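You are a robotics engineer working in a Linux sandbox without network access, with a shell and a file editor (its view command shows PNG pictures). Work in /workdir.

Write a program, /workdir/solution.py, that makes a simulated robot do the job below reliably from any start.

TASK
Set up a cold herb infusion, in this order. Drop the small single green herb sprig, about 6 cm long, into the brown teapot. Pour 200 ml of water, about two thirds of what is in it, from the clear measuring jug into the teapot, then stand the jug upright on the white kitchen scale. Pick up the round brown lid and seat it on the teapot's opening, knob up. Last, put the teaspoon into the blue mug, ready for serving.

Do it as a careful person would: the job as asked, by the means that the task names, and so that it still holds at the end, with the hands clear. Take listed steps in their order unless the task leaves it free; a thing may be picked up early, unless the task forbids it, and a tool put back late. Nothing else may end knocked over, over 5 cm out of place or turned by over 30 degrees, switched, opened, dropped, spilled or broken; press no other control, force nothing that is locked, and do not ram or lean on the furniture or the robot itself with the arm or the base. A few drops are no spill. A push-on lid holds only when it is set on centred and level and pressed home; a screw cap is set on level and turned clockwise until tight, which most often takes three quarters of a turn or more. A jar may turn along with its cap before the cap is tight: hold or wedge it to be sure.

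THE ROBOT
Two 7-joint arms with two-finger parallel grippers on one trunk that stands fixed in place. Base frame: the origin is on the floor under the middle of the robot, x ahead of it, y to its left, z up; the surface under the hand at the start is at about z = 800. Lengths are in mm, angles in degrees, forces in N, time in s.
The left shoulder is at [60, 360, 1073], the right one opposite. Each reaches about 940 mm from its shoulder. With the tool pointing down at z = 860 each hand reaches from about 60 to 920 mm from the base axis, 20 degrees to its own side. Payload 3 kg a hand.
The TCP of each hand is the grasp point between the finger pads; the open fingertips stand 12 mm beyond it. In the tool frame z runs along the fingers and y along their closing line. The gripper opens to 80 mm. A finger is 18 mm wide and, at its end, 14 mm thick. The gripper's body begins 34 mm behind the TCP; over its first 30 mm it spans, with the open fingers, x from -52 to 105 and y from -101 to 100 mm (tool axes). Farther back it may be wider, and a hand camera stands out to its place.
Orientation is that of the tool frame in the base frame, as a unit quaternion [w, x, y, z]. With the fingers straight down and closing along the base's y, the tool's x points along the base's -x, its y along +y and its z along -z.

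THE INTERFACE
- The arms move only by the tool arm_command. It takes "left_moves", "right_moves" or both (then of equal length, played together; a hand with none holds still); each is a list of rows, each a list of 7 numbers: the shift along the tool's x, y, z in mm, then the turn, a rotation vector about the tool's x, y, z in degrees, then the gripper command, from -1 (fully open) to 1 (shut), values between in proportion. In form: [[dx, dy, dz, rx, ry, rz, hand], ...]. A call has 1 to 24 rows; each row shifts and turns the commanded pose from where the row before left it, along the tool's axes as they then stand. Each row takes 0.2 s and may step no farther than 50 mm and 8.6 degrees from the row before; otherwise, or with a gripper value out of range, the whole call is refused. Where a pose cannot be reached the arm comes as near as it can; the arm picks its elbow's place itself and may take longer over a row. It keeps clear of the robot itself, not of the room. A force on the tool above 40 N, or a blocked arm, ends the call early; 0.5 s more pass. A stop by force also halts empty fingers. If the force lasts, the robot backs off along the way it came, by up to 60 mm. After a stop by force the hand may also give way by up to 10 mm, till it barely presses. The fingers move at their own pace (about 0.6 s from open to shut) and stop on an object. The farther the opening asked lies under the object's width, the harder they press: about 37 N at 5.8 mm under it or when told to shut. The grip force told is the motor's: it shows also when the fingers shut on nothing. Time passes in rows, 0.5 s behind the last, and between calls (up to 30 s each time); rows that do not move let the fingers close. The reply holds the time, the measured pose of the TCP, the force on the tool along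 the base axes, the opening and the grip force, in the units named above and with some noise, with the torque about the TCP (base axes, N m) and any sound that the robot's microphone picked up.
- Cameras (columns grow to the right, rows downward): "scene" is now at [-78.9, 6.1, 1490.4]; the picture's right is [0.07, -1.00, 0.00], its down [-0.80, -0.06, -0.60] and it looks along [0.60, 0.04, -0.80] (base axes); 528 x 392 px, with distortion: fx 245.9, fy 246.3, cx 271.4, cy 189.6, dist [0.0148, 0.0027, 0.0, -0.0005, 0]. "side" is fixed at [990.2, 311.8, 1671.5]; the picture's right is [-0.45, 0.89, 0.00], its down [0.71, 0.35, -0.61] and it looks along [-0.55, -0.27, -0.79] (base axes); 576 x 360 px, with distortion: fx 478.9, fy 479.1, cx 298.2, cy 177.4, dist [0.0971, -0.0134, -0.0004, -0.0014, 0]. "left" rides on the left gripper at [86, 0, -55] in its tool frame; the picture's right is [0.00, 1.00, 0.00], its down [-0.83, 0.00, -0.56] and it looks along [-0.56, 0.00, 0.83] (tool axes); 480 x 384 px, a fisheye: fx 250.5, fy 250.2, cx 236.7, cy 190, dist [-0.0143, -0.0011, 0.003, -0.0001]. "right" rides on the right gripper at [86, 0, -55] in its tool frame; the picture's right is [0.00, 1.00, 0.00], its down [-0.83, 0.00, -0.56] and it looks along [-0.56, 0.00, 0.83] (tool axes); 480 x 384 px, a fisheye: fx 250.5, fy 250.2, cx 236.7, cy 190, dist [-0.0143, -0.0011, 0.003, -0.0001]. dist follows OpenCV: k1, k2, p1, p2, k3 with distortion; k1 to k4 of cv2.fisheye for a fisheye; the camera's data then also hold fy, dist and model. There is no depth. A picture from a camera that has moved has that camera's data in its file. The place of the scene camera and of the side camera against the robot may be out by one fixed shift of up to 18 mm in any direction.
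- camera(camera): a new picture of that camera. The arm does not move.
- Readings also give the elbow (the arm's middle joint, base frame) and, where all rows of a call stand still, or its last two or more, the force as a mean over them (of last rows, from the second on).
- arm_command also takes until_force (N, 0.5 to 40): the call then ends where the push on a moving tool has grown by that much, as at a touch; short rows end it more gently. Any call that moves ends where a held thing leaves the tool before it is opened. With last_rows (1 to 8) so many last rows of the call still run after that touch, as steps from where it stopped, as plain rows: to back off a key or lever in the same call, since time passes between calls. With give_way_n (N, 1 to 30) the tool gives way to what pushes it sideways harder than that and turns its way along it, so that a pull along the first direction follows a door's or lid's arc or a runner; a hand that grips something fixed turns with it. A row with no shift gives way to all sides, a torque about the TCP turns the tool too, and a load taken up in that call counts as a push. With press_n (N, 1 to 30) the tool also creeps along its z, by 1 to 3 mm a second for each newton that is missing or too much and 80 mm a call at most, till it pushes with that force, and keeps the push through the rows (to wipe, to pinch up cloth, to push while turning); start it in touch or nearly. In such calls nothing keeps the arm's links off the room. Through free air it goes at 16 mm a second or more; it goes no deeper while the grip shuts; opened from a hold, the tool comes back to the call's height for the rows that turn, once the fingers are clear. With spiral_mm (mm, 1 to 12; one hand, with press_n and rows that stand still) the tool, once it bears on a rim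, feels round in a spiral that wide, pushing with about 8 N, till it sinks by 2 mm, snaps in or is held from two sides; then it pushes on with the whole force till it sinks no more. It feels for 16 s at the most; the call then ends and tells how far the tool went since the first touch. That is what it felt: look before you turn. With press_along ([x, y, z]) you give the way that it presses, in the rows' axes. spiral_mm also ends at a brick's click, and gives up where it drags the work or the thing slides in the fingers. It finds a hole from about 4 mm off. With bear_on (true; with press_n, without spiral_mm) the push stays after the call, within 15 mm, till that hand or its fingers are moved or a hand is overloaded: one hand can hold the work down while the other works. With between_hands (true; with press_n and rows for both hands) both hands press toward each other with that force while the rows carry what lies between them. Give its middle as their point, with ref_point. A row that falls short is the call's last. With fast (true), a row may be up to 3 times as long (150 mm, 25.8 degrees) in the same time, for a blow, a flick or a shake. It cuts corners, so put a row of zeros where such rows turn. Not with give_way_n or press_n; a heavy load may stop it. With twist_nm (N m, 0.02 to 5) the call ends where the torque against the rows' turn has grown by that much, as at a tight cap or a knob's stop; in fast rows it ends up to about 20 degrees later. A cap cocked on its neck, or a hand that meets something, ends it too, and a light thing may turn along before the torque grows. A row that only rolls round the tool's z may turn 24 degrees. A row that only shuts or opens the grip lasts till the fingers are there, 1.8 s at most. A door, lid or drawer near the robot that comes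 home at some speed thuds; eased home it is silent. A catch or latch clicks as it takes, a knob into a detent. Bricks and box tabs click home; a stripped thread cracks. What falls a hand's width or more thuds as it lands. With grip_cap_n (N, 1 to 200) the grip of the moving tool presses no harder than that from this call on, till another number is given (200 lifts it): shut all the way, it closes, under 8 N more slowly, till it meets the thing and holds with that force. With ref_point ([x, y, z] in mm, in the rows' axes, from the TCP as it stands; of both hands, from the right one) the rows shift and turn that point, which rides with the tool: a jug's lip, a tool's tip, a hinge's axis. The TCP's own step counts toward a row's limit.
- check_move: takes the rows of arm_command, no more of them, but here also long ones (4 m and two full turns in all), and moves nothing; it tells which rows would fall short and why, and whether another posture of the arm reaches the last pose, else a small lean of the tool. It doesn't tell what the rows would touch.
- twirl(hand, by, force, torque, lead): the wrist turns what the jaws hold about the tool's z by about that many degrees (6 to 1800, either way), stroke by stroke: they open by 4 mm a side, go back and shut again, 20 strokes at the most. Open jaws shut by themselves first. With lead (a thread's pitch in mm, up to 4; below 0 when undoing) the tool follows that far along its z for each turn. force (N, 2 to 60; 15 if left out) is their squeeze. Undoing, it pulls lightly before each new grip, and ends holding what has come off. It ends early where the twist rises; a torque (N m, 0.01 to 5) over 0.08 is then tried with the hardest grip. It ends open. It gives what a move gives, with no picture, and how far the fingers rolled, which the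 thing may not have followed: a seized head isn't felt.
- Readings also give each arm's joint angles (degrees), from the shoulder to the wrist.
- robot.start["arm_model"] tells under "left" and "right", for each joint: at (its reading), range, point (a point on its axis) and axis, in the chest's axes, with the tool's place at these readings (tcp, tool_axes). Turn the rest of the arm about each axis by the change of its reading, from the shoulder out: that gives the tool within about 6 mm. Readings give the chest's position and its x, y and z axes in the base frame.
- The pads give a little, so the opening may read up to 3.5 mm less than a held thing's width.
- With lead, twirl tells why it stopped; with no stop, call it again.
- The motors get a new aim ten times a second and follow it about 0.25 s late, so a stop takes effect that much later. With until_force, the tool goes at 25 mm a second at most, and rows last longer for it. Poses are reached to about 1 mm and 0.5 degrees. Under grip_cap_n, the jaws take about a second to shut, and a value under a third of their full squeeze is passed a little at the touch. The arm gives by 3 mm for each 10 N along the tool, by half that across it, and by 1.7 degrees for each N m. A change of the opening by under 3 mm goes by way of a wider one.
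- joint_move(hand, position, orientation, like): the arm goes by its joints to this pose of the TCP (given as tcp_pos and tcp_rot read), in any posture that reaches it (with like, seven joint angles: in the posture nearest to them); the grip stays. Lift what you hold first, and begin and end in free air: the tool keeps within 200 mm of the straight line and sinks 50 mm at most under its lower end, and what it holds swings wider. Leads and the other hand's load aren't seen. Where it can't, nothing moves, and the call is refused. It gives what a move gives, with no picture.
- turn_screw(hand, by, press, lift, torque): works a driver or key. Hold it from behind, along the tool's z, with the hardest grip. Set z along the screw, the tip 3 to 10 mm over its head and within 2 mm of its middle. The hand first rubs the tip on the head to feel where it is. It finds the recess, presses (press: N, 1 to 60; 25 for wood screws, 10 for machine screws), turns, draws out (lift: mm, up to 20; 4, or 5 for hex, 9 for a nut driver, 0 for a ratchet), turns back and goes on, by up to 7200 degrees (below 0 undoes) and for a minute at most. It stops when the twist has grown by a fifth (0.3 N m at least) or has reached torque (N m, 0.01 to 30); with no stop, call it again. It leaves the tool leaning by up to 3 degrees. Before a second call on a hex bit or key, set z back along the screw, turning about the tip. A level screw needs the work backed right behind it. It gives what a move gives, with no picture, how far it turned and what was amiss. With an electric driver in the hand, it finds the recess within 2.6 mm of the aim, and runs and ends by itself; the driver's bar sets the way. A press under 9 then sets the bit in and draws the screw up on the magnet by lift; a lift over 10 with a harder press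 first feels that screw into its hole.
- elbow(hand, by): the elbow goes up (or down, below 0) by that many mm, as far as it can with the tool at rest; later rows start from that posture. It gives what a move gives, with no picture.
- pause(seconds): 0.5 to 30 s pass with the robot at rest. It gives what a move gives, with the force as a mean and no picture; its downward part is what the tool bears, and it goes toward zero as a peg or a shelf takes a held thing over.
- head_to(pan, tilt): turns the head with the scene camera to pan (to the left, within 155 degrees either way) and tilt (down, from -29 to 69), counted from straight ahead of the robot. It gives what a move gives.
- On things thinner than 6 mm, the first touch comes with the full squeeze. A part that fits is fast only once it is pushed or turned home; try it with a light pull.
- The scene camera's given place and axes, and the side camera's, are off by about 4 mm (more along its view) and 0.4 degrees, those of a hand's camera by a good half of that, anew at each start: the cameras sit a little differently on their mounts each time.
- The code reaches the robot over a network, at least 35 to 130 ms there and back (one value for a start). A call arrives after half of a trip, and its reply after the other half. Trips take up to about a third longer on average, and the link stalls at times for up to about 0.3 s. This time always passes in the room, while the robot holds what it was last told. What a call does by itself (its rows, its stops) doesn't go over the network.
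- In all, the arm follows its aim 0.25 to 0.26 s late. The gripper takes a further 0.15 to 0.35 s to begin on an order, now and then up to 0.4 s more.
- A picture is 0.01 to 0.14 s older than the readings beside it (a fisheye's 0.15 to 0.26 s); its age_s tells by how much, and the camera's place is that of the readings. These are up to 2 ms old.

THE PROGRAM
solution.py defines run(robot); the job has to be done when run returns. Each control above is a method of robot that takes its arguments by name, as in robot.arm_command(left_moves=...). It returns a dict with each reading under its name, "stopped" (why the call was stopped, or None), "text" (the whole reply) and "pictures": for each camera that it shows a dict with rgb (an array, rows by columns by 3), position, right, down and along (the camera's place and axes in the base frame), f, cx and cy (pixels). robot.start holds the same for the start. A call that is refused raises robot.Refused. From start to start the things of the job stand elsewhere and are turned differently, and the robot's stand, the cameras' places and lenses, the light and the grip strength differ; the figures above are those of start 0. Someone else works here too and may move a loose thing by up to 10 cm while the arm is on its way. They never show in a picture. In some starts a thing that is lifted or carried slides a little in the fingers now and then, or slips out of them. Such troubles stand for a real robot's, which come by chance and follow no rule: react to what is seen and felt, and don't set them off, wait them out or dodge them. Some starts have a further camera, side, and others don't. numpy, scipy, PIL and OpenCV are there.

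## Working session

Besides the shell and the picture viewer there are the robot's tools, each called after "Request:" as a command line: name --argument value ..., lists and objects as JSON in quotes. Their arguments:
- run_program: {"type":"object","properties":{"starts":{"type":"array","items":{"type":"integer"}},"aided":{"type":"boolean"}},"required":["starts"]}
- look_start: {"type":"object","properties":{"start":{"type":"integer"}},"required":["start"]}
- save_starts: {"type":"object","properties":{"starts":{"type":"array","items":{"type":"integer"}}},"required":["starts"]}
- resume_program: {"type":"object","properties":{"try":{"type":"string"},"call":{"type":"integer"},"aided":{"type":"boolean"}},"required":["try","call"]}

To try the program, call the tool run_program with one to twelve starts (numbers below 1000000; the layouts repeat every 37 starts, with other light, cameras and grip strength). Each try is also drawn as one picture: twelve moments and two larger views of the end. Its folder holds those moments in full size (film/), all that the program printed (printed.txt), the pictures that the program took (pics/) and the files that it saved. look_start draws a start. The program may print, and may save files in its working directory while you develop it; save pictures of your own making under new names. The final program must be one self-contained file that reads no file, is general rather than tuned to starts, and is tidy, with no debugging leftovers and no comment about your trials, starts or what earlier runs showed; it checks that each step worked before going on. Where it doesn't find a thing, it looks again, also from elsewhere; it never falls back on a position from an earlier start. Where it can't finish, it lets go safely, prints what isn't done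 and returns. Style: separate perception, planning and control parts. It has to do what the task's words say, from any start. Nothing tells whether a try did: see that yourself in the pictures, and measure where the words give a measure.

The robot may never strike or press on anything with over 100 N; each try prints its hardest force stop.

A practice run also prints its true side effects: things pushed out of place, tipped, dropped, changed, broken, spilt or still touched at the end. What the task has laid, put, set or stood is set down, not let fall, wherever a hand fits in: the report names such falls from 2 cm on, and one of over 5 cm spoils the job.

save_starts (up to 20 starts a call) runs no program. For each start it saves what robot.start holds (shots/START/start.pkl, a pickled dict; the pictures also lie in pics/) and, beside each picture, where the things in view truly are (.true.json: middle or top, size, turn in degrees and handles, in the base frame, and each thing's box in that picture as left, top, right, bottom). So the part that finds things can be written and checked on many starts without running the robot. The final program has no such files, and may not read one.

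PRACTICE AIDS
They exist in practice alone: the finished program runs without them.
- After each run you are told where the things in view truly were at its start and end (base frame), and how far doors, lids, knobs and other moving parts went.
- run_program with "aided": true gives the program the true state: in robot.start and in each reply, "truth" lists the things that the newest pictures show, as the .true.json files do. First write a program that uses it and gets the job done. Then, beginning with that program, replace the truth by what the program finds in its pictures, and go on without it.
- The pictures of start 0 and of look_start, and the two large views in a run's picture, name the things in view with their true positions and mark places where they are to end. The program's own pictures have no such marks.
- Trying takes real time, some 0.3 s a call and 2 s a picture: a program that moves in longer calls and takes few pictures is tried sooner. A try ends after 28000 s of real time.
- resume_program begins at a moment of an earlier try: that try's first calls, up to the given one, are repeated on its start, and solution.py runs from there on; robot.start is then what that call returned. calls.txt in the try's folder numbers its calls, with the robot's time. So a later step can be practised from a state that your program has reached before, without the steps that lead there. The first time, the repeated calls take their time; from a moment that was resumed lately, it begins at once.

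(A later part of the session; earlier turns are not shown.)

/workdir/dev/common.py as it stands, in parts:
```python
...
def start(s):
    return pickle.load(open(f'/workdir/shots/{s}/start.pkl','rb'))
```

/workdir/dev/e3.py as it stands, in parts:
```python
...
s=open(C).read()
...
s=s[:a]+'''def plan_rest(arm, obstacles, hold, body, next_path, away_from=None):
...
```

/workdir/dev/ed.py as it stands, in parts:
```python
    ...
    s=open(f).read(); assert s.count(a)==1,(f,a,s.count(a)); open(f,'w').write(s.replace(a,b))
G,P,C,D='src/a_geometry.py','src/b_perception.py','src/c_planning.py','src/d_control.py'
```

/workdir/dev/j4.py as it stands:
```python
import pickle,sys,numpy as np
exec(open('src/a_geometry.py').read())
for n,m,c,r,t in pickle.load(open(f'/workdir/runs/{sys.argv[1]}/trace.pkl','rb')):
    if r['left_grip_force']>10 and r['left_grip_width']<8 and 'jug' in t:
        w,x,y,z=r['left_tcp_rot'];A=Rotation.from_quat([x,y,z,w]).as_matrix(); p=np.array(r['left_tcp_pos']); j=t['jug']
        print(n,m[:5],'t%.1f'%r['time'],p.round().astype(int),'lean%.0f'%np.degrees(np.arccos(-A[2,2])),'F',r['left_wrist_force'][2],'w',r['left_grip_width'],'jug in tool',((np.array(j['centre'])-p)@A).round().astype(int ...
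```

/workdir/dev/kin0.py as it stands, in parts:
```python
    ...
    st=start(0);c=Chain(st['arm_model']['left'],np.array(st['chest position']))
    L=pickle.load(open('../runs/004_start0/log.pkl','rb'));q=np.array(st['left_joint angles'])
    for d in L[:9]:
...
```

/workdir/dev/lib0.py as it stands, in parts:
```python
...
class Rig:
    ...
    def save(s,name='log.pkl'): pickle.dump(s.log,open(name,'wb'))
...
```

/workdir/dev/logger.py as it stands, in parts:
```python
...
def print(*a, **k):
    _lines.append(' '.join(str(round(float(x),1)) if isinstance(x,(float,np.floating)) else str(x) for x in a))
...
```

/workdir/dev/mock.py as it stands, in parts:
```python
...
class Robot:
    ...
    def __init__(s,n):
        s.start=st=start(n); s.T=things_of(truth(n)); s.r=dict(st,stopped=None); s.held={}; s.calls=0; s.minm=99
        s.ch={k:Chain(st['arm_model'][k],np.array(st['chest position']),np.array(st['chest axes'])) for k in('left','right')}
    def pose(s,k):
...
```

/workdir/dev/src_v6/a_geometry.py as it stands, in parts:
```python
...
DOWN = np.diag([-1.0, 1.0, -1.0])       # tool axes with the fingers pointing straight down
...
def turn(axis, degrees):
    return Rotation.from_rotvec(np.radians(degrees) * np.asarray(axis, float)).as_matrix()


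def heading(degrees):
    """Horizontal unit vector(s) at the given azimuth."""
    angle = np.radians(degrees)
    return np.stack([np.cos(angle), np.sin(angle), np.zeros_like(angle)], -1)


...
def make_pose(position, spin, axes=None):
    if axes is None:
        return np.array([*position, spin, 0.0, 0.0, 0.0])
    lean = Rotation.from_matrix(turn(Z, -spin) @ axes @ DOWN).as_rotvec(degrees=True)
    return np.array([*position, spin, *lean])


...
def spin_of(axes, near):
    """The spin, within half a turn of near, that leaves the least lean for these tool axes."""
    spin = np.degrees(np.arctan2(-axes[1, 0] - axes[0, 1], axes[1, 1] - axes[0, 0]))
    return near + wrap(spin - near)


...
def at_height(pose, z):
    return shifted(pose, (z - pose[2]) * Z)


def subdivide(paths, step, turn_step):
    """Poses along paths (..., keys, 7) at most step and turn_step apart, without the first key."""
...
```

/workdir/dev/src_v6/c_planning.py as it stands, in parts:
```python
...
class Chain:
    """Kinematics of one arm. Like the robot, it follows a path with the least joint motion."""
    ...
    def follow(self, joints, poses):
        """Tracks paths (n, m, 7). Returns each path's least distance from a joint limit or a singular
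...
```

View /workdir/dev/v.png

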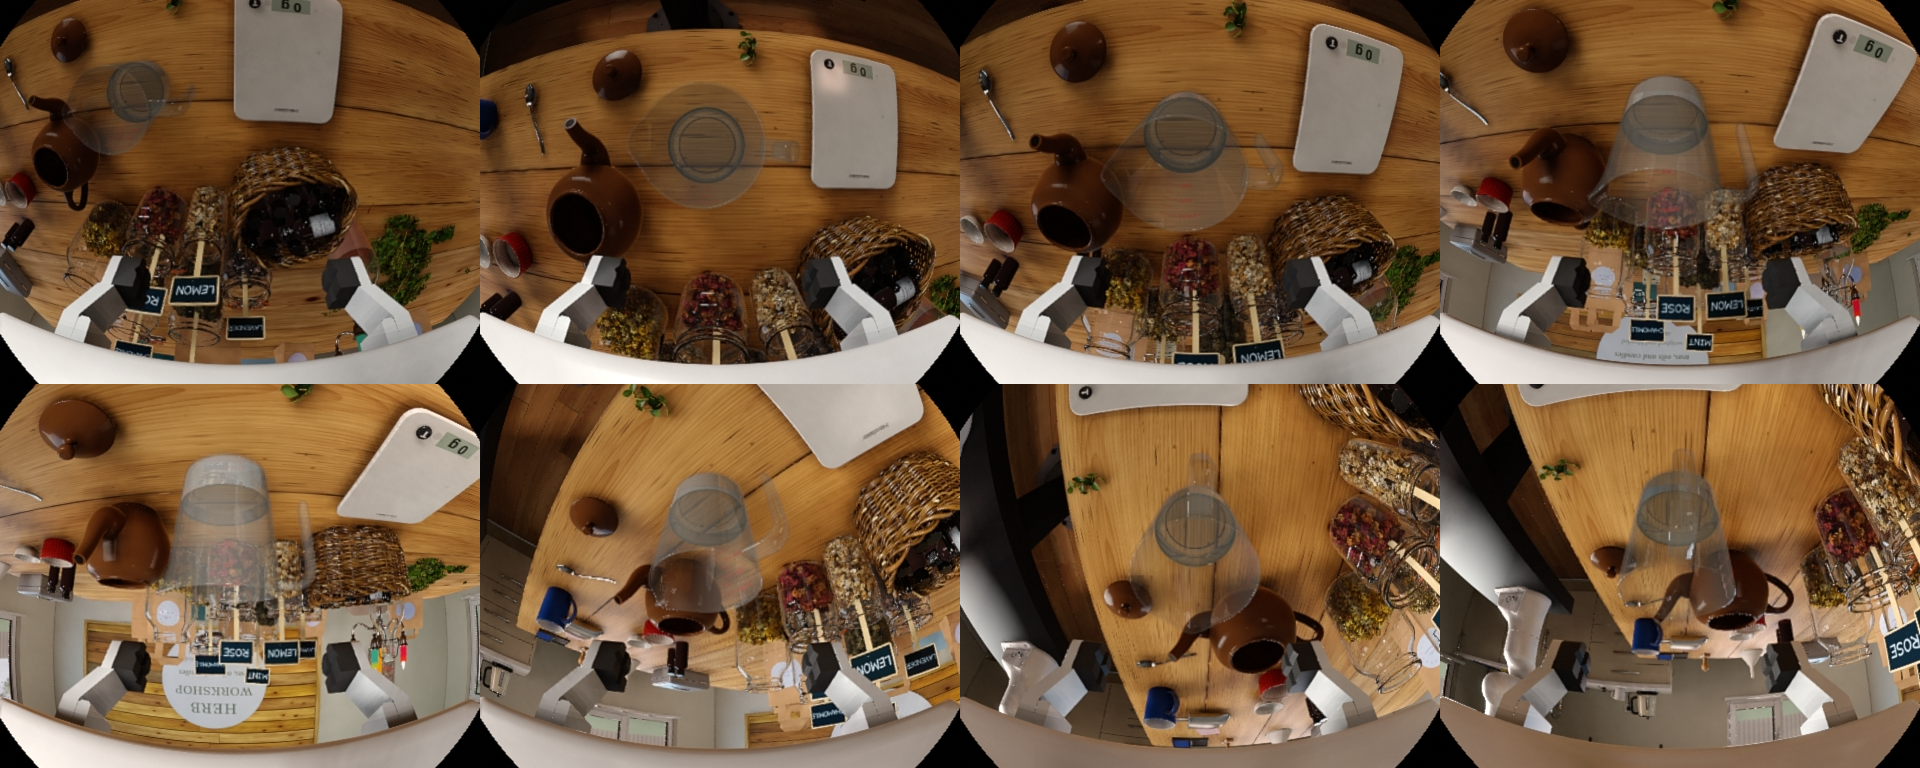

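```bash
cd /workdir/dev && cat src/b_perception.py
```

```text
# ======================================================================================
# Perception
# ======================================================================================

WORK_AREA = (290.0, 800.0, -560.0, 560.0)       # x and y range in which things are looked for
FINGER_PARTS = [((0, 12), (14, 12), (17, -8), (0, -8)), ((6, -6), (17, -4), (31, -24), (31, -38), (12, -38))]


def ramp(values, none, full):
    return np.clip((values - none) / (full - none), 0, 1)


# How much a pixel looks like each material, from its brightness and its red and blue against green,
# all as logarithms and counted from those of the table's wood.
MATERIALS = {
    "wood": lambda light, red, blue: ramp(np.hypot(red, blue - red), 0.4, 0.15) * ramp(light, -1.2, -0.7),
    "dark": lambda light, red, blue: ramp(light, -0.15, -0.9) * ramp(blue, 0.9, 0.6),
    "glaze": lambda light, red, blue: ramp(red, 0.04, 0.26) * ramp(light, -0.1, -0.5) * ramp(light, -2.5, -1.3),
    "hollow": lambda light, red, blue: np.maximum(ramp(light, -1.1, -2.4),
                                                  ramp(red, 0.15, -0.2) * ramp(light, -0.1, -0.5)),
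    "glass": lambda light, red, blue: ramp(blue - red, -0.1, 0.7) * 2.5,
    "water": lambda light, red, blue: (ramp(blue - red, 0.1, 0.35) * ramp(blue - red, 0.8, 0.6)
                                       * ramp(light, -0.7, -0.4)),
    "tint": lambda light, red, blue: -red,
    "pale": lambda light, red, blue: ramp(blue - red, 0.1, 0.65),
    "blue": lambda light, red, blue: ramp(blue - red, 0.9, 1.35),
    "white": lambda light, red, blue: ramp(blue - red, 0.25, 0.7) * ramp(light, -0.2, 0.3),
    "green": lambda light, red, blue: ramp(red, -0.06, -0.22) * ramp(blue, 0.3, 0.05) * ramp(light, 0.05, -0.25),
    "steel": lambda light, red, blue: np.minimum(1, ramp(blue - red, 0.1, 0.65)
                                                 + ramp(light, -0.15, -1.1) * ramp(red, 0.2, 0.05)),
}


class Picture:
    """A hand camera's picture. Counting its colours from the wood's takes out the light and the camera's
    colour cast. What the hand hides is NaN."""

    def __init__(self, data, pose, opening):
        self.data, self.pose, self.opening = data, pose, opening
        self.position = np.float32(data["position"])
        self.axes = np.float32([data["right"], data["down"], data["along"]])
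        logs = np.log(cv2.GaussianBlur(np.float32(data["rgb"]), (0, 0), 0.6) + 6)
        colours = np.dstack([logs.mean(2), logs[..., 0] - logs[..., 1], logs[..., 2] - logs[..., 1]])
        colours[self.hidden()] = np.nan
        self.colours = np.moveaxis(colours - self.wood_colour(colours), 2, 0)

    def project(self, points):
        seen = (np.asarray(points, np.float32) - self.position) @ self.axes.T
        off_axis = np.hypot(seen[..., 0], seen[..., 1]) + 1e-6
        angle = np.arctan2(off_axis, seen[..., 2])
        bent = angle * np.polyval(np.float32([*self.data["dist"][::-1], 1]), np.minimum(angle, 1.3) ** 2)
        focal, centre = [self.data["f"], self.data["fy"]], [self.data["cx"], self.data["cy"]]
        return seen[..., :2] * (bent / off_axis)[..., None] * np.float32(focal) + np.float32(centre)

    def sample(self, image, points):
        """The image's values where the points (n, m, 3) appear."""
        return cv2.remap(image, self.project(points), None, cv2.INTER_LINEAR, borderValue=(np.nan,) * 4)

    @lru_cache(maxsize=24)
    def shade(self, material, blur=0.0):
        image = np.float32(MATERIALS[material](*self.colours))
        if not blur:
            return image
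        seen = np.isfinite(image)
        weight = cv2.GaussianBlur(np.float32(seen), (0, 0), blur)
        return cv2.GaussianBlur(np.nan_to_num(image), (0, 0), blur) / np.where(seen, weight, np.nan)

    def from_tool(self, points):
        return self.pose[:3] + np.asarray(points, float) @ tool_axes(self.pose).T

    def hidden(self):
        rows, columns = np.indices(self.data["rgb"].shape[:2])
        mask = np.uint8(np.hypot(columns - self.data["cx"], rows - self.data["cy"]) > 260)
        edge = self.project(self.from_tool(grid_points((23,), np.linspace(-130, 130, 27), (-34,))))
        mask[rows > np.interp(columns, *edge.T)] = 1
        for side, part in product((-1, 1), FINGER_PARTS):
            corners = [(x, side * (self.opening / 2 + y), z) for x in (-10, 10) for y, z in part]
            cv2.fillConvexPoly(mask, cv2.convexHull(np.int32(self.project(self.from_tool(corners)))), 1)
        return cv2.dilate(mask, np.ones((11, 11), np.uint8)) > 0

    def wood_colour(self, colours):
        seen = self.sample(colours, area_grid(WORK_AREA, 8, TABLE_Z)).reshape(-1, 3)
        seen = seen[(seen[:, 1] > 0.1) & (seen[:, 1] < 0.55) & (seen[:, 2] < -0.3)]
        if len(seen) < 20:
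            return np.full(3, np.nan, np.float32)
        return np.median(seen[seen[:, 0] >= np.percentile(seen[:, 0], 25)], axis=0)


def area_grid(area, step, z):
    """Points (x, y, 3) that cover an area at the height z."""
    x, y = np.meshgrid(np.arange(*area[:2], step), np.arange(*area[2:], step), indexing="ij")
    return np.dstack([x, y, np.full_like(x, z)])


def area_around(thing, reach):
    return thing.x - reach, thing.x + reach, thing.y - reach, thing.y + reach


def fuse(pictures, points, values):
    """Mean of the values that the pictures give for the points; near views count most. NaN if none does."""
    weights = np.array([np.sum((points - picture.position) ** 2, axis=-1) ** -2.0 for picture in pictures])
    weights = weights * np.isfinite(values)
    return np.nansum(weights * values, 0) / np.where(weights.any(0), weights.sum(0), np.nan)


def top_view(pictures, material, points):
    """The material's shade at the points, 0 where they are out of view."""
    shades = [picture.sample(picture.shade(material), points) for picture in pictures]
    return np.nan_to_num(fuse(pictures, points, shades))


# ---- Outlines ------------------------------------------------------------------------
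# A piece of outline is a row of points with tangents and radii, in the thing's own axes. The edge is seen
# at that radius from each point, square to the tangent and to the line of sight, with the material inside.

Outline = namedtuple("Outline", "material points tangents radii")


def curve(material, points):
    """An edge that runs anticlockwise round the material, seen from above."""
    points = np.array(points, float)
    return Outline(material, (points[1:] + points[:-1]) / 2, np.diff(points, axis=0), np.zeros(len(points) - 1))


def ring(material, radius, height, count=36):
    angles = np.linspace(0, 360, count + 1)
    return curve(material, np.reshape(radius, (-1, 1)) / np.cos(np.pi / count) * heading(angles) + height * Z)


def tube(material, stations, count):
    """Both sides of a bent rod through the stations (x, z, radius)."""
    x, z, radii = (np.interp(np.linspace(0, len(stations) - 1, count), np.arange(len(stations)), column)
                   for column in np.transpose(stations))
    points = np.column_stack([x, 0 * x, z])
    tangents = np.gradient(points, axis=0)
    return Outline(material, np.vstack([points, points]), np.vstack([tangents, -tangents]), np.r_[radii, radii])


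def ball(material, height, radius, count=36):
    tangents = heading(np.arange(count) * 360 / count)
    return Outline(material, np.tile(height * Z, (count, 1)), tangents, np.full(count, radius))


def plate(material, along, across, height, count):
    """The straight parts of the sides of a level rectangle, given by its ranges."""
    corners = [(along[i], across[j], height) for i, j in ((0, 0), (1, 0), (1, 1), (0, 1), (0, 0))]
    sides = [curve(material, np.linspace(a, b, count + 3)[1:-1]) for a, b in zip(corners, corners[1:])]
    return Outline(material, *(np.concatenate([side[k] for side in sides]) for k in (1, 2, 3)))


def inverse(outline):
    return outline._replace(tangents=-outline.tangents)


JUG_RIM_RADII = np.interp(np.abs(wrap(np.linspace(0, 360, 49))), (0, 145, 165, 180), (59.5, 59.5, 64.5, 72))
SPOON_STATIONS = SPOON_PROFILE[1:-1, [0, 2, 1]]         # as (x, z, radius)

# A thing shows as a blob of some material, at a height, with a radius and at a place along the thing.
Blob = namedtuple("Blob", "material height radius along", defaults=(0.0,))
# The sharp outlines place a thing exactly; the rough ones only help to tell it from other things.
Model = namedtuple("Model", "blobs sharp rough least_support yaw_step", defaults=(10.0,))
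MODELS = {
    "teapot": Model(
        [Blob("hollow", POT_HEIGHT, 38), Blob("glaze", 75, 62)],
        [ring("hollow", POT_MOUTH - 1, POT_HEIGHT, 60),
         tube("dark", [(-82, 55, 17), (-97, 80, 11), (-108, 103, 8.5), (-120, 114, 7.5)], 10)],
        [ball("glaze", 71, 67), tube("dark", [(80, 100, 7.5), (100, 98, 7.5), (113, 72, 7.5), (110, 55, 7.5)], 8)],
        0.4),
    "scale": Model(
        [Blob("white", SCALE_HEIGHT, 90)],
        [plate("white", (-110, 110), (-85, 85), 15, 14)],
        [inverse(plate("white", (-95, -72), (-30, 30), SCALE_HEIGHT, 3))],
        0.4),
    "jug": Model(
        [Blob("water", 30, 48)],
        [ring("glass", JUG_RIM_RADII, JUG_HEIGHT, 48), ring("glass", 51.3, JUG_WATER_LEVEL),
         tube("glass", [(66, 135, 10.5), (92, 133, 10.5)], 8), tube("glass", [(95, 125, 10.5), (95, 45, 10.5)], 5)],
        [ring("glass", JUG_FOOT, 2, 18)],
        0.4),
    "mug": Model(
        [Blob("pale", 80, 38), Blob("blue", 50, 42)],
        [ring("pale", MUG_RADIUS + 0.8, MUG_HEIGHT),
         tube("blue", [(46, 80, 6), (63, 78, 5), (72, 55, 4.5), (61, 28, 4.5)], 12)],
        [inverse(ring("blue", 36.5, MUG_HEIGHT, 18)), ring("blue", MUG_RADIUS, 3, 18)],
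        0.3),
    "lid": Model(
        [Blob("glaze", 15, 40)],
        [ring(material, LID_RADIUS, LID_EDGE_HEIGHT, 30) for material in ("dark", "glaze")],
        [],
        0.5, 360.0),
    "spoon": Model(
        [Blob("pale", 8, 14, 46)],
        [tube("steel", SPOON_STATIONS[:5], 16), tube("pale", SPOON_STATIONS[6:], 9),
         curve("pale", [(68, -6, 6), (70, 0, 6), (68, 6, 6)]),
         curve("steel", [(-68, 2, 2), (-69, 0, 2), (-68, -2, 2)])],
        [],
        0.6, 5.0),
}


def outline_fit(outlines, pictures, places, axes, blur, full=1.0):
    """For each placing (n, 3), (n, 3, 3): the mean step in shade across the outlines where they are in
    view, as a share of the full step. Outlines that are mostly out of view count for less."""
    total, count = np.zeros(len(places)), np.zeros(len(places))
    places, axes = np.float32(places), np.float32(axes).swapaxes(1, 2)
    for material, points, tangents, radii in outlines:
        centres, tangents = np.float32(points) @ axes + places[:, None], np.float32(tangents) @ axes
        radii, steps = np.float32(radii)[:, None], []
        for picture in pictures:
            sight = centres - picture.position
            distance = np.linalg.norm(sight, axis=-1, keepdims=True)
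            outward = np.cross(sight, tangents)
            outward /= np.linalg.norm(outward, axis=-1, keepdims=True) + 1e-6
            edge = radii / np.sqrt(np.maximum(1 - (radii / distance) ** 2, 0.3))
            gap = np.maximum((1 + blur) * distance / picture.data["f"], 1.3)
            inside = centres + np.where(edge > 0, np.maximum(edge - gap, 0), -gap) * outward
            shade = picture.shade(material, blur)
            step = picture.sample(shade, inside) - picture.sample(shade, centres + (edge + gap) * outward)
            steps.append(np.clip(step / full, -0.5, 1))
        steps = fuse(pictures, centres, steps)
        total += np.nansum(steps, axis=1)
        count += np.isfinite(steps).sum(axis=1)
    return total / np.maximum(count, 0.6 * sum(len(outline.radii) for outline in outlines))


def climb(score, start, steps, rounds):
    """Pattern search for the best of score(candidates), with steps that halve when nothing is gained."""
    best, steps = np.array(start, float), np.array(steps, float)
    pattern = np.array(list(product(*[(0, -1, 1) if step else (0,) for step in steps])))
    for _ in range(rounds):
        scores = score(best + pattern * steps)
        winner = int(np.argmax(scores))
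        best = best + pattern[winner] * steps
        if winner == 0:
            steps /= 2
    return best, scores[winner]


# ---- Things on the table -------------------------------------------------------------

def find_blobs(pictures, blob, area, count):
    """Middles of the patches that look most like the blob and least like their surroundings."""
    step = max(2.0, blob.radius / 8)
    points = area_grid(area + 1.8 * blob.radius * np.array([-1, 1, -1, 1]), step, TABLE_Z + blob.height)
    reach = np.hypot(*np.mgrid[-15:16, -15:16]) * step / blob.radius
    disc, around = reach < 1, (reach > 1.25) & (reach < 1.8)
    kernel = disc / disc.sum() - around / around.sum()
    contrast = cv2.filter2D(np.float32(top_view(pictures, blob.material, points)), -1, kernel)
    x, y = points[..., 0], points[..., 1]
    peaks = ((contrast == ndimage.maximum_filter(contrast, 11)) & (contrast > 0.03)
             & (x > area[0]) & (x < area[1]) & (y > area[2]) & (y < area[3]))
    return points[peaks][np.argsort(-contrast[peaks])[:count], :2]


class Matcher:
    """Fits a thing's outlines to pictures. Candidates are rows of x, y and yaw."""

    def __init__(self, name, pictures):
        self.model, self.pictures = MODELS[name], pictures
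        self.yaws = np.arange(0, 360, self.model.yaw_step)
        self.turning = 0.4 * self.model.yaw_step * (len(self.yaws) > 1)

    def fit(self, candidates, outlines, blur, full):
        places = np.column_stack([candidates[:, :2], np.full(len(candidates), TABLE_Z)])
        axes = Rotation.from_euler("z", candidates[:, 2:], degrees=True).as_matrix()
        return outline_fit(outlines, self.pictures, places, axes, blur, full)

    def coarse(self, candidates):
        return self.fit(candidates, self.model.sharp + self.model.rough, 2.5, 0.5)

    def best_yaw(self, places):
        """The best candidate among places (n, yaws, 2) that go with the yaws."""
        candidates = np.column_stack([places.reshape(-1, 2), np.tile(self.yaws, len(places))])
        return candidates[np.argmax(self.coarse(candidates))]

    def approach(self, start):
        return climb(self.coarse, start, (3, 3, self.turning), 6)[0]

    def settle(self, start):
        """The exact fit near start, and the share of its outlines that the pictures support."""
        best = climb(lambda candidates: self.fit(candidates, self.model.sharp, 1.0, 1.0),
                     self.approach(start), (1.5, 1.5, self.turning / 2), 12)[0]
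        return Thing(*best), self.fit(best[None], self.model.sharp + self.model.rough, 1.2, 0.35)[0]

    def search(self, area):
        starts = []
        for blob in self.model.blobs:
            shifts = blob.radius / 5 * grid_points((-1, 0, 1), (-1, 0, 1), (0,))[:, None]
            for middle in find_blobs(self.pictures, blob, area, int(np.clip(160 / blob.radius, 3, 10))):
                places = middle + (shifts - blob.along * heading(self.yaws))[..., :2]
                starts.append(self.approach(self.best_yaw(places)))
        if not starts:
            return None, 0.0
        best = np.array(starts)[np.argsort(-self.coarse(np.array(starts)))[:3]]
        fits = [self.settle(start) for start in best]
        fits.append(self.settle(self.best_yaw(np.tile(best[0, :2], (1, len(self.yaws), 1)))))
        return max(fits, key=lambda fit: fit[1])


def find_sprig(pictures, area):
    """The green patch that has the sprig's size and lies by itself."""
    for middle in find_blobs(pictures, Blob("green", 6, 26), area, 4):
        points = area_grid(area_around(Thing(*middle), 70), 1.0, TABLE_Z + 6)
        green, places = top_view(pictures, "green", points), points[..., :2]
        for _ in range(3):
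            inner = green * (np.linalg.norm(places - middle, axis=-1) < 40)
            middle = np.average(places, (0, 1), inner + 1e-9)
        spread, directions = np.linalg.eigh(np.cov(places.reshape(-1, 2).T, aweights=inner.ravel() + 1e-9))
        if 150 < inner.sum() < 1400 and green.sum() < 1.3 * inner.sum() and spread[0] < 11 ** 2:
            return Thing(*middle, np.degrees(np.arctan2(directions[1, 1], directions[0, 1])))
    return None


def locate(name, pictures, near=None):
    """Where a thing stands on the table, or None. With near, only that neighbourhood is searched, and a
    thing that is still there keeps about its yaw, even if its handle is out of view."""
    area = area_around(near, 125) if near else WORK_AREA
    if name == "sprig":
        return find_sprig(pictures, area)
    matcher = Matcher(name, pictures)
    thing, support = matcher.search(area)
    if near:
        tracked, its_support = matcher.settle(near[:3])
        if thing is None or its_support + 0.1 > support or tracked.distance_to(thing) < 8:
            thing, support = tracked, its_support
    expected = near and thing and thing.distance_to(near) < 12
    return thing if support >= matcher.model.least_support * (0.75 if expected else 1) else None


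# ---- Everything else on the table ----------------------------------------------------

def silhouettes(picture, things):
    mask = np.zeros(picture.colours[0].shape, np.uint8)
    for name, thing in things.items():
        for along, across, radius, height in BULK[name]:
            circle = (radius + 8) * heading(np.arange(0, 360, 30)) + (along, across, 0)
            corners = picture.project(thing.point(np.vstack([circle, circle + (height + 5) * Z])))
            cv2.fillConvexPoly(mask, cv2.convexHull(np.int32(corners)), 1)
    return mask > 0


class StereoPair:
    """The surfaces that two pictures from places side by side show, apart from the known things. Both are
    redrawn as if taken straight down, with their rows along the line between the two places."""

    FOCAL, SIZE, CENTRE = 240.0, 760, np.array([260, 380])

    def __init__(self, first, second, things):
        self.origin = first.position
        line = second.position - first.position
        base = np.linalg.norm(line)
        across = np.cross(line, Z) / np.linalg.norm(np.cross(line, Z))
        self.axes = np.float32([line / base, across, np.cross(line / base, across)])
        rows, columns = np.indices((self.SIZE, self.SIZE), np.int16)
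        rays = np.broadcast_arrays(columns - self.CENTRE[0], rows - self.CENTRE[1], self.FOCAL)
        rays = np.stack(rays, -1, dtype=np.float32) @ self.axes
        images, usable = zip(*(self.redraw(picture, rays, things) for picture in (first, second)))
        shift = self.match(images)
        shift[(shift < 4) | ~usable[0] | ~usable[1][rows, np.clip(columns - np.int16(shift), 0, columns)]] = np.nan
        # Most of what is seen is the table, which shows up any error in the two places.
        error = shift - base * rays[..., 2] / (TABLE_Z - self.origin[2])
        shift -= np.median(np.append(error[np.abs(error) < 3], 0))
        self.depth = np.float32(self.FOCAL * base / shift)
        self.points = (self.origin + rays * self.depth[..., None] / self.FOCAL)[np.isfinite(shift)]

    @staticmethod
    def redraw(picture, rays, things):
        layers = np.dstack([*picture.colours, np.float32(silhouettes(picture, things))])
        colours = picture.sample(layers, picture.position + rays)
        usable = ndimage.binary_erosion(np.isfinite(colours[..., 0]) & (colours[..., 3] == 0), iterations=3)
        levels = np.nan_to_num(colours[..., :3]) * np.float32([60, 120, 120]) + np.float32([170, 128, 100])
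        return np.uint8(np.clip(levels, 0, 255)), usable

    def match(self, images, strip=152, overlap=20):
        """Each pixel's shift between the two images, found in overlapping strips to save memory."""
        matcher = cv2.StereoSGBM_create(0, 96, 5, P1=600, P2=2400, disp12MaxDiff=1, uniquenessRatio=12,
                                        speckleWindowSize=60, speckleRange=1, mode=cv2.STEREO_SGBM_MODE_HH)
        parts = []
        for top in range(0, self.SIZE, strip):
            above = min(top, overlap)
            shifts = matcher.compute(*(image[top - above:top + strip + overlap] for image in images))
            parts.append(shifts[above:above + strip])
        return np.float32(np.vstack(parts)) / 16

    def depth_behind(self, points):
        """How far behind each point this pair sees a surface; NaN where it sees none."""
        seen = (points - self.origin) @ self.axes.T
        pixels = np.rint(seen[:, :2] * self.FOCAL / seen[:, 2:] + self.CENTRE).astype(int)
        column, row = np.clip(pixels, 0, self.SIZE - 1).T
        return self.depth[row, column] - seen[:, 2]


def column_distances(solid):
    """Each cell's distance, in cells, from the nearest of solid columns that rise from the lowest layer."""
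    squares = np.full(solid.shape, 100.0 ** 2, np.float32)
    for layer in np.flatnonzero(solid.any(axis=(0, 1))):
        beside = np.float32(ndimage.distance_transform_edt(~solid[..., layer]))
        above = np.arange(solid.shape[2] - layer, dtype=np.float32)
        np.minimum(squares[..., layer:], beside[..., None] ** 2 + above ** 2, out=squares[..., layer:])
    return np.sqrt(squares)


class Clutter:
    """Everything on the table that is not one of the known things, as solid columns up to the highest
    surface seen. A surface is dropped if other pairs see through it and none confirms it. Flat things
    only show in that the table is not bare wood there."""

    AREA, CELL, LOWEST, HIGHEST = (260.0, 1000.0, -680.0, 680.0), 5.0, 24.0, 290.0

    def __init__(self, pictures, things):
        pairs = [StereoPair(first, second, things) for first, second in zip(pictures[::2], pictures[1::2])]
        points = np.vstack([pair.points for pair in pairs])
        low, high = (*self.AREA[::2], TABLE_Z - 10), (*self.AREA[1::2], TABLE_Z + self.HIGHEST)
        points = points[((points > low) & (points < high)).all(1)]
        self.table_edge = np.percentile(points[points[:, 2] < TABLE_Z + 10, 0], 2)
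        points = points[points[:, 2] > TABLE_Z + self.LOWEST]
        behind = np.array([pair.depth_behind(points) for pair in pairs])
        points = points[((np.abs(behind) < 20).sum(0) > 1) | ~(behind > 20).any(0)]
        counts = np.zeros(self.cells(high + 150 * Z) + 1, np.float32)
        np.add.at(counts, tuple(self.cells(points).T), 1)
        surface = (counts > 0) & (ndimage.uniform_filter(counts, 3) * 27 > 15.5)
        solid = np.logical_or.accumulate(surface[..., ::-1], axis=2)[..., ::-1]
        footprint, square = solid[..., 0], np.ones((3, 3))      # lone patches too thin to stand are mismatches
        solid[~ndimage.binary_propagation(ndimage.binary_erosion(footprint, square), square, footprint)] = False
        self.field = (column_distances(solid) - 0.5) * self.CELL
        covered = top_view(pictures, "wood", area_grid(self.AREA, self.CELL, TABLE_Z)) < 0.5
        self.bare = ndimage.distance_transform_edt(~ndimage.binary_opening(covered, np.ones((4, 4)))) * self.CELL

    def cells(self, points):
        return np.rint((points - (*self.AREA[::2], TABLE_Z)) / self.CELL).astype(int)

    def bare_radius(self, spots):
        """How far the table is bare around each spot."""
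        return self.bare[tuple(self.cells(spots)[:, :2].T)]

    def distance(self, points):
        cells = self.cells(points)
        inside = np.clip(cells, 0, np.array(self.field.shape) - 1)
        beyond = np.linalg.norm(np.float32(cells - inside), axis=-1) * self.CELL
        return np.hypot(self.field[inside[..., 0], inside[..., 1], inside[..., 2]], beyond)


# ---- Things in the hand --------------------------------------------------------------

def held_fit(outlines, picture, hold, slips, blur, full):
    """How well the picture supports that the hand has the thing at each slip (n, 3) from the given hold."""
    axes = tool_axes(picture.pose) @ hold.axes.T
    places = picture.pose[:3] - (hold.place + slips) @ axes.T
    return outline_fit(outlines, [picture], places, np.tile(axes, (len(slips), 1, 1)), blur, full)


def lid_slip(picture, hold):
    """How far from the given hold the hand really has the lid; zero if the picture does not show it."""
    def fit(slips, blur=1.5, full=1.0):
        return held_fit(MODELS["lid"].sharp, picture, hold, slips, blur, full)

    slips = grid_points(range(-9, 10, 3), range(-6, 7, 3), range(-6, 7, 3))
    best = slips[np.argmax(fit(slips, 3.5, 0.5) - np.linalg.norm(slips, axis=1) / 1000)]
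    best = climb(fit, best, (1.5, 1.5, 1.5), 10)[0]
    return best if fit(best[None], 2.0, 0.35)[0] > 0.5 else np.zeros(3)


def jug_slide(picture, hold):
    """How far the full jug has slid down between the pads: its water then looks smaller."""
    slips = grid_points(range(-8, 9, 2), range(-8, 9, 2), range(-8, 37, 2))
    return slips[np.argmax(held_fit([ring("tint", 51.3, JUG_WATER_LEVEL, 48)], picture, hold, slips, 1.2, 0.06)), 2]


# ---- Results -------------------------------------------------------------------------

def mouth_points(pot):
    points = area_grid(area_around(pot, POT_MOUTH), 1.0, TABLE_Z + POT_HEIGHT)
    return points[np.hypot(points[..., 0] - pot.x, points[..., 1] - pot.y) < POT_MOUTH - 3][None]


def sprig_is_in(picture, pot):
    """In the dark of the brown teapot only the sprig is green."""
    smooth = cv2.GaussianBlur(np.float32(picture.data["rgb"]), (0, 0), 3) + 1
    red, green, blue = picture.sample(smooth, mouth_points(pot))[0].T
    return np.mean(green ** 2 > 1.7 * red * blue) > 0.01


def mouth_is_shut(picture, pot):
    """The mouth shows as brown glaze, with nothing of the dark inside."""
    light, glaze = (picture.sample(image, mouth_points(pot)) for image in (picture.colours[0], picture.shade("glaze")))
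    return np.mean(light < -1.9) < 0.02 and np.mean(glaze > 0.2) > 0.7


def spoon_is_in(picture, mug):
    """The end of the handle shows beyond the mug's rim."""
    handle = tube("steel", [(45, 0, 4), (66, 0, 4.3)], 10)
    leans, azimuths = grid_points((24, 28, 32), np.arange(0, 360, 2), (0,))[:, :2].T
    axes = Rotation.from_euler("yz", np.column_stack([leans - 90, azimuths]), degrees=True).as_matrix()
    middles = mug.point((0, 0, 66)) + 12.5 * heading(azimuths)
    free_handle = np.abs(wrap(azimuths - mug.yaw)) > 18
    return outline_fit([handle], [picture], middles, axes, 1.2, 0.35)[free_handle].max() > 0.52


DIGIT_PITCH, DIGIT_WIDTH, DIGIT_HEIGHT, DISPLAY_STEP = 11.0, 9.8, 14.0, 0.5


def digit_template(digit):
    font = cv2.FONT_HERSHEY_COMPLEX if digit in (1, 3) else cv2.FONT_HERSHEY_SIMPLEX    # the nearer shape
    sheet = cv2.putText(np.zeros((200, 200), np.uint8), str(digit), (30, 160), font, 5, 255, 20)
    left, top, width, height = cv2.boundingRect(sheet)
    size = (round(DIGIT_WIDTH / DISPLAY_STEP), round(DIGIT_HEIGHT / DISPLAY_STEP))
    glyph = cv2.resize(np.float32(sheet[top:top + height, left:left + width]), size, interpolation=cv2.INTER_AREA)
    return cv2.GaussianBlur(np.pad(glyph, ((4, 4), (1, 1))), (0, 0), 1.5)


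def read_scale(picture, scale):
    """The three-figure weight on the display in grams, or None."""
    along, across = np.meshgrid(np.arange(-66, -100, -DISPLAY_STEP), np.arange(35, -20, -DISPLAY_STEP), indexing="ij")
    display = scale.point(np.dstack([along, across, np.full_like(along, SCALE_HEIGHT)]))
    ink = np.nan_to_num(-picture.sample(np.float32(picture.data["rgb"]).mean(2), display))
    matches = np.array([cv2.matchTemplate(ink, digit_template(digit), cv2.TM_CCOEFF_NORMED) for digit in range(10)])
    matches = ndimage.maximum_filter(matches, (1, 1, 3))
    pitch = round(DIGIT_PITCH / DISPLAY_STEP)
    places = np.array([matches[..., k * pitch:matches.shape[2] - (2 - k) * pitch] for k in range(3)])
    fits = places.max(1).min(0)
    row, column = np.unravel_index(np.argmax(places.max(1).sum(0)), fits.shape)
    return int(places[:, :, row, column].argmax(1) @ (100, 10, 1)) if fits[row, column] > 0.68 else None
```

```bash
cd /workdir/dev && cat > h1.py <<'E'
import json,glob,numpy as np,cv2
from PIL import Image
exec(open('src/a_geometry.py').read())
def proj(d,P):
    A=np.array([d['right'],d['down'],d['along']]); s=(P-np.array(d['position']))@A.T
    o=np.hypot(s[...,0],s[...,1])+1e-6; a=np.arctan2(o,s[...,2]); b=a*np.polyval([*d['dist'][::-1],1],a**2)
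    return (s[...,:2]*(b/o)[...,None]*[d['f'],d['fy']]+[d['cx'],d['cy']]).astype(np.float32)
fs=sorted(glob.glob('/workdir/runs/004_start0/pics/*left.png'))
c=np.array([560,122,800.])-14.5*heading(87.)
outs=[]
for f in fs[2:6]:
    d=json.load(open(f[:-3]+'json')); im=np.array(Image.open(f).convert('RGB'))
    r,z=np.meshgrid(np.arange(30,120,0.2),np.arange(160,0,-0.2))
    P=c+r[...,None]*heading(87.)+z[...,None]*Z
    o=cv2.remap(im,proj(d,P),None,cv2.INTER_CUBIC)
    o=np.clip((o.astype(float)-20)*1.7,0,255).astype(np.uint8)
    for rr in range(40,120,10):
        for zz in range(10,160,10):
            cv2.circle(o,(int((rr-30)*5),int((160-zz)*5)),1,(0,255,0),-1)
    for rr in range(40,120,20): cv2.putText(o,str(rr),(int((rr-30)*5)-10,795),0,0.45,(255,255,0))
    for zz in range(20,160,20): cv2.putText(o,str(zz),(0,int((160-zz)*5)+4),0,0.45,(255,255,0))
    outs.append(o); print(f,d['position'])
Image.fromarray(np.hstack(outs)).save('v.png')
E
python3 h1.py
```

```text
/workdir/runs/004_start0/pics/008_left.png [446.6, 121.2, 1128.3]
/workdir/runs/004_start0/pics/011_left.png [349.2, 121.9, 1055.0]
/workdir/runs/004_start0/pics/016_left.png [304.9, 122.5, 985.3]
/workdir/runs/004_start0/pics/021_left.png [411.9, 269.3, 1086.5]
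```

View /workdir/dev/v.png

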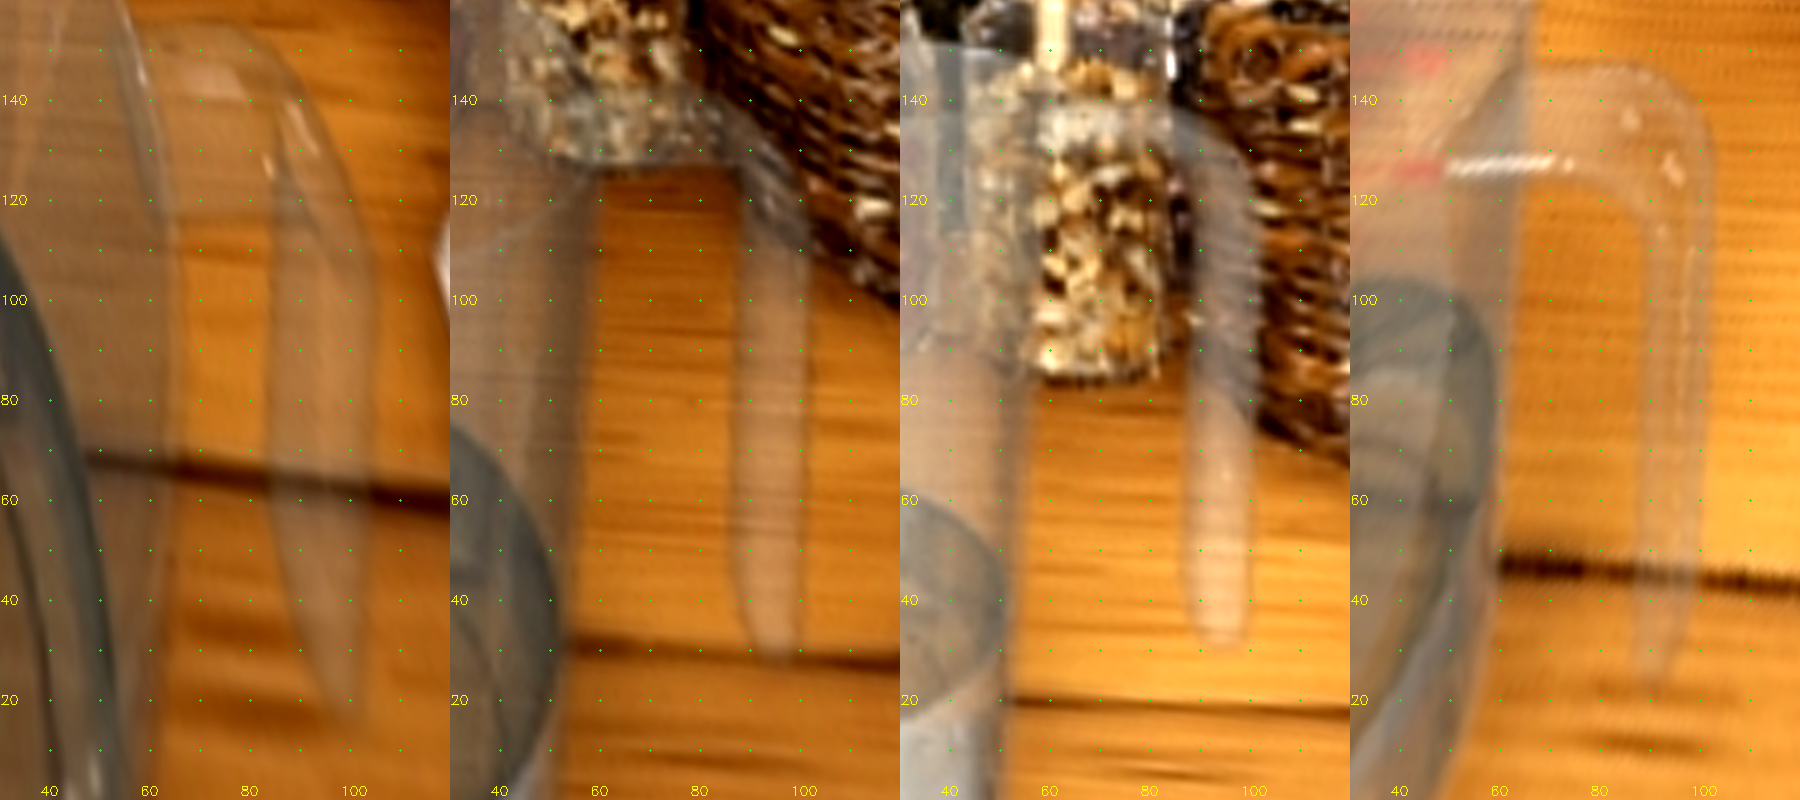

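```bash
cd /workdir/dev && cat mock.py | head -150; cat > h2.py <<'E'
import pickle,numpy as np
exec(open('src/a_geometry.py').read()); exec(open('src/c_planning.py').read())
st=pickle.load(open('/workdir/shots/0/start.pkl','rb'))
ch=Chain(st['arm_model']['left'],np.array(st['chest position']),np.array(st['chest axes']))
print(ch.limits, ch.points.round(), ch.axes.round(2), ch.zero)
home=make_pose((500,420,1160),0,turn(Y,16)@DOWN)
aim=make_pose(st['left_tcp_pos'],0)
hj=ch.follow(st['left_joint angles'],subdivide(np.array([[aim,home]]),30,10))[2][0]; print(hj.round())
for P in ((450,200),(550,200),(650,200),(550,400),(550,50)):
  print('TCP',P)
  for up in (1,-1):
    line=''
    for h in range(-180,180,20):
        z=heading(h); y=up*Z; A=np.column_stack([np.cross(y,z),y,z])
        best=None
        for near in (-180,0,180):
            p=make_pose((*P,934),spin_of(A,near),A)
            path=np.array([[home,at_height(p,1100),p]])
            m,tr,j=ch.follow(hj,subdivide(path,30,8))
            if best is None or m[0]>best[0]: best=(m[0],tr[0,-1,5,2]-800,j[0])
        line+=' %d:%s'%(h,'%.0f/%.0f'%best[:2] if best[0]>0 else '-')
    print(' up',up,line)
E
python3 h2.py
```

```text
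import sys,pickle,os,copy,multiprocessing as mp
os.environ['OMP_NUM_THREADS']='1';os.environ['OPENBLAS_NUM_THREADS']='1'
exec(open('ds.py').read()); exec(open('src/d_control.py').read())
from common import truth,start
if not os.path.exists('cl.pkl'):
    run_,L=next(logs('016_start29')); Ps=[pic(d) for d in L[:8]]; T=true(L[7]); C=Clutter(Ps,T); C.bare=np.full_like(C.bare,100); pickle.dump((C.__dict__,tuple(T['scale'])),open('cl.pkl','wb'))
CD,CS=pickle.load(open('cl.pkl','rb')); RealClutter=Clutter
def things_of(t):
    def th(n,off=0,dy=0,key='centre'):
        x=t[n];p=np.array(x[key][:2])+off*heading(x['yaw']+dy)[:2];return Thing(p[0],p[1],x['yaw']+dy)
    return dict(teapot=th('teapot',3.5),jug=th('measuring jug',-14.5),lid=th('teapot lid'),mug=th('mug',-19),scale=th('kitchen scale pan',-18,90,'top'),sprig=th('marjoram sprig'),spoon=th('teaspoon'))
class Robot:
    class Refused(Exception): pass
    def __init__(s,n):
        s.start=st=start(n); s.T=things_of(truth(n)); s.r=dict(st,stopped=None); s.held={}; s.calls=0; s.minm=99
        s.ch={k:Chain(st['arm_model'][k],np.array(st['chest position']),np.array(st['chest axes'])) for k in('left','right')}
    def pose(s,k):
        w,x,y,z=s.r[k+'_tcp_rot']; return np.array(s.r[k+'_tcp_pos'],float),Rotation.from_quat([x,y,z,w]).as_matrix()
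    def put(s,k,p,A):
        x,y,z,w=Rotation.from_matrix(A).as_quat(); s.r[k+'_tcp_pos']=list(p); s.r[k+'_tcp_rot']=[w,x,y,z]
    def arm_command(s,left_moves=None,right_moves=None,until_force=None):
        s.calls+=1; k='left' if left_moves else 'right'; rows=np.array(left_moves or right_moves); p,A=s.pose(k); P=[]; s.r=dict(s.r,stopped=None)
        assert len(rows)<=24 and np.linalg.norm(rows[:,:3],axis=1).max()<=50 and np.linalg.norm(rows[:,3:6],axis=1).max()<=8.6,rows
        for r in rows: p=p+A@r[:3]; A=A@Rotation.from_rotvec(r[3:6],degrees=True).as_matrix(); P.append(make_pose(p,spin_of(A,0),A))
        m,_,j=s.ch[k].follow(s.r[k+'_joint angles'],np.array([P])); s.r[k+'_joint angles']=list(j[0]); s.put(k,p,A)
        if m[0]<0.5 and sys._getframe(2).f_code.co_name!='go_home': print('LIMIT',round(m[0]),[f.name for f in __import__('traceback').extract_stack()[-6:-1]])
        w=(1-rows[-1,6])*40
        if w==0:
            if k not in s.held:
                n=min(GRIP_WIDTHS,key=lambda n:np.linalg.norm(s.T[n].point((50,0,114) if n=='jug' else (0,0,10))-p)); t=s.T[n]; s.held[k]=n,A.T@(t.point((0,0,0))-p),A.T@turn(Z,t.yaw)
            w={'sprig':10,'jug':4,'lid':18,'spoon':6}[s.held[k][0]]
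        elif k in s.held:
            n,o,B=s.held.pop(k); q=p+A@o; B=A@B; s.T[n]=Thing(q[0],q[1],np.degrees(np.arctan2(B[1,0],B[0,0])))
        s.r[k+'_grip_width']=w
        if until_force and sys._getframe(2).f_code.co_name=='touch' and len(rows)<24: s.r['stopped']='touch'
        return s.r
    def pause(s,seconds): s.calls+=1; s.r=dict(s.r,stopped=None); return s.r
    def camera(s,camera): s.calls+=1; return dict(pictures={camera:None})
    def joint_move(s,hand,position,orientation,like):
        s.r=dict(s.r,stopped=None); s.r[hand+'_tcp_pos']=position; s.r[hand+'_tcp_rot']=orientation; s.r[hand+'_joint angles']=like; return s.r
def one(n):
    global print,locate,Picture,StereoPair,Clutter,lid_slip,sprig_is_in,mouth_is_shut,spoon_is_in,read_scale
    out=[]; print=lambda *a:out.append(' '.join(map(str,a)))
    n,seed=n; R=Robot(n); Picture=lambda d,pose,o:type('P',(),dict(position=pose[:3])); StereoPair=lambda *a:None; sc=R.T['scale']
    if seed:
        rng=np.random.default_rng([n,seed]); cl0=RealClutter.__new__(RealClutter); cl0.__dict__.update(CD); o=np.array([sc.x-CS[0],sc.y-CS[1]]); cl0.AREA=tuple(np.array(RealClutter.AREA)+np.repeat(o,2))
        for name in MOVE:
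            for _ in range(50):
                t=R.T[name]; d=rng.uniform(40,100)*heading(rng.uniform(0,360)); t=Thing(t.x+d[0],t.y+d[1],t.yaw+rng.uniform(-20,20)); B=np.array(BULK[name],float); c=t.point(B[:,:3]*(1,1,0)+5*Z)
                if (Obstacles(R.T,cl0,[name]).distance(c)-B[:,2]).min()>5 and (c[:,0]-B[:,2]).min()>CD['table_edge']+o[0]: R.T[name]=t; break
    locate=lambda name,p,near=None:R.T[name]
    def Clutter(p,t):
        c=RealClutter.__new__(RealClutter); c.__dict__.update(CD); o=np.array([sc.x-CS[0],sc.y-CS[1]]); c.AREA=tuple(np.array(RealClutter.AREA)+np.repeat(o,2)); c.table_edge+=o[0]; return c
    lid_slip=lambda p,h:np.zeros(3); globals()["jug_slide"]=lambda *a:0; sprig_is_in=mouth_is_shut=spoon_is_in=lambda *a:True; read_scale=lambda *a:260
    saved={}
    def wrapf(name,show):
        f=saved[name]=globals()[name]
        def g(*a,**k):
            t0=time.time(); r=f(*a,**k); print(name[5:9],show(r) if r is not None else None,*(['%.0fs'%(time.time()-t0)]*(time.time()-t0>8))); return r
        globals()[name]=g
    for nm in('plan_pour','plan_shifting_pinch','plan_sprig_grasp','plan_lid_grasp','plan_serving_grasp','plan_shifting_grasp'): wrapf(nm,lambda r:'%.0f'%r.clearance)
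    wrapf('plan_rest',lambda r:str(np.round(r[[0,1,3]]).astype(int)))
    if os.environ.get('V'): sys.stdout.write(str({k:tuple(int(x) for x in v[:3]) for k,v in R.T.items()})+'\n')
    try: run(R)
    except Exception: print(__import__('traceback').format_exc()[-100:])
    globals().update(saved)
    o=[x for i,x in enumerate(out) if not(i and x==out[i-1]) and not x.startswith(('The scale shows','All four'))]
    return '%2d/%d '%(n,seed)+'|'.join(o)[:330]
MOVE=os.environ.get('MOVE','sprig,lid,spoon,jug').split(',')
if __name__=='__main__':
    seed=int(sys.argv[1]); ns=[int(a) for a in sys.argv[2:]] or range(37)
    with mp.Pool(os.cpu_count()) as p:
        for r in p.imap(one,[(n,seed) for n in ns]): sys.stdout.write(r+'\n'); sys.stdout.flush()
[[-164.  164.]
 [ -99.   99.]
 [-164.  164.]
 [  27.  174.]
 [-164.  164.]
 [ -33.  179.]
 [-209.  119.]] [[  60.  360. 1073.]
 [  60.  360. 1073.]
 [  22.  364. 1387.]
 [ 103.  350. 1397.]
 [ 489.  284. 1370.]
 [ 489.  284. 1370.]
 [ 576.  269. 1263.]] [[ 0.    0.   -1.  ]
 [ 0.1   0.99  0.  ]
 [ 0.12 -0.01 -0.99]
 [ 0.17  0.99  0.01]
 [-0.95  0.16  0.28]
 [ 0.17  0.99  0.  ]
 [ 0.   -0.    1.  ]] [  5.87  -6.97   3.86 113.     0.48  73.97   9.56]
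[ -1. -11.  -5. 115.  -3.  92.  -6.]
TCP (450, 200)
 up 1  -180:7/219 -160:- -140:- -120:- -100:- -80:- -60:- -40:- -20:- 0:4/221 20:10/219 40:20/218 60:29/218 80:36/218 100:38/219 120:34/220 140:27/222 160:22/222
 up -1  -180:31/219 -160:40/217 -140:44/216 -120:42/216 -100:31/217 -80:18/219 -60:8/220 -40:2/222 -20:- 0:3/221 20:10/220 40:20/218 60:34/217 80:41/217 100:41/218 120:35/220 140:27/222 160:26/222
TCP (550, 200)
 up 1  -180:1/161 -160:- -140:- -120:- -100:- -80:- -60:- -40:- -20:- 0:11/221 20:24/217 40:33/215 60:43/213 80:47/212 100:43/212 120:29/213 140:11/216 160:-
 up -1  -180:9/214 -160:28/210 -140:44/209 -120:48/210 -100:47/212 -80:35/215 -60:25/218 -40:18/221 -20:- 0:12/221 20:23/218 40:33/215 60:44/213 80:40/211 100:33/212 120:23/214 140:9/218 160:-
TCP (650, 200)
 up 1  -180:- -160:- -140:- -120:- -100:- -80:- -60:- -40:- -20:- 0:5/220 20:31/215 40:44/211 60:48/207 80:48/203 100:37/197 120:- 140:- 160:-
 up -1  -180:- -160:- -140:18/190 -120:45/199 -100:48/204 -80:48/209 -60:42/214 -40:20/219 -20:- 0:6/221 20:33/216 40:41/211 60:36/207 80:26/202 100:10/197 120:- 140:- 160:-
TCP (550, 400)
 up 1  -180:9/220 -160:12/221 -140:- -120:- -100:- -80:- -60:- -40:- -20:- 0:- 20:9/221 40:19/219 60:27/216 80:41/214 100:47/213 120:47/212 140:37/213 160:21/216
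 up -1  -180:8/222 -160:14/220 -140:28/216 -120:41/214 -100:47/213 -80:44/214 -60:33/215 -40:22/218 -20:16/220 0:- 20:9/222 40:18/220 60:27/217 80:40/214 100:42/212 120:37/212 140:30/213 160:19/218
TCP (550, 50)
 up 1  -180:- -160:- -140:- -120:- -100:- -80:- -60:- -40:- -20:- 0:26/216 20:36/212 40:43/209 60:46/207 80:43/205 100:20/201 120:- 140:- 160:-
 up -1  -180:- -160:31/197 -140:48/202 -120:48/206 -100:46/211 -80:38/215 -60:25/220 -40:- -20:1/221 0:29/217 20:41/213 40:42/209 60:36/207 80:26/205 100:10/200 120:- 140:- 160:-
```

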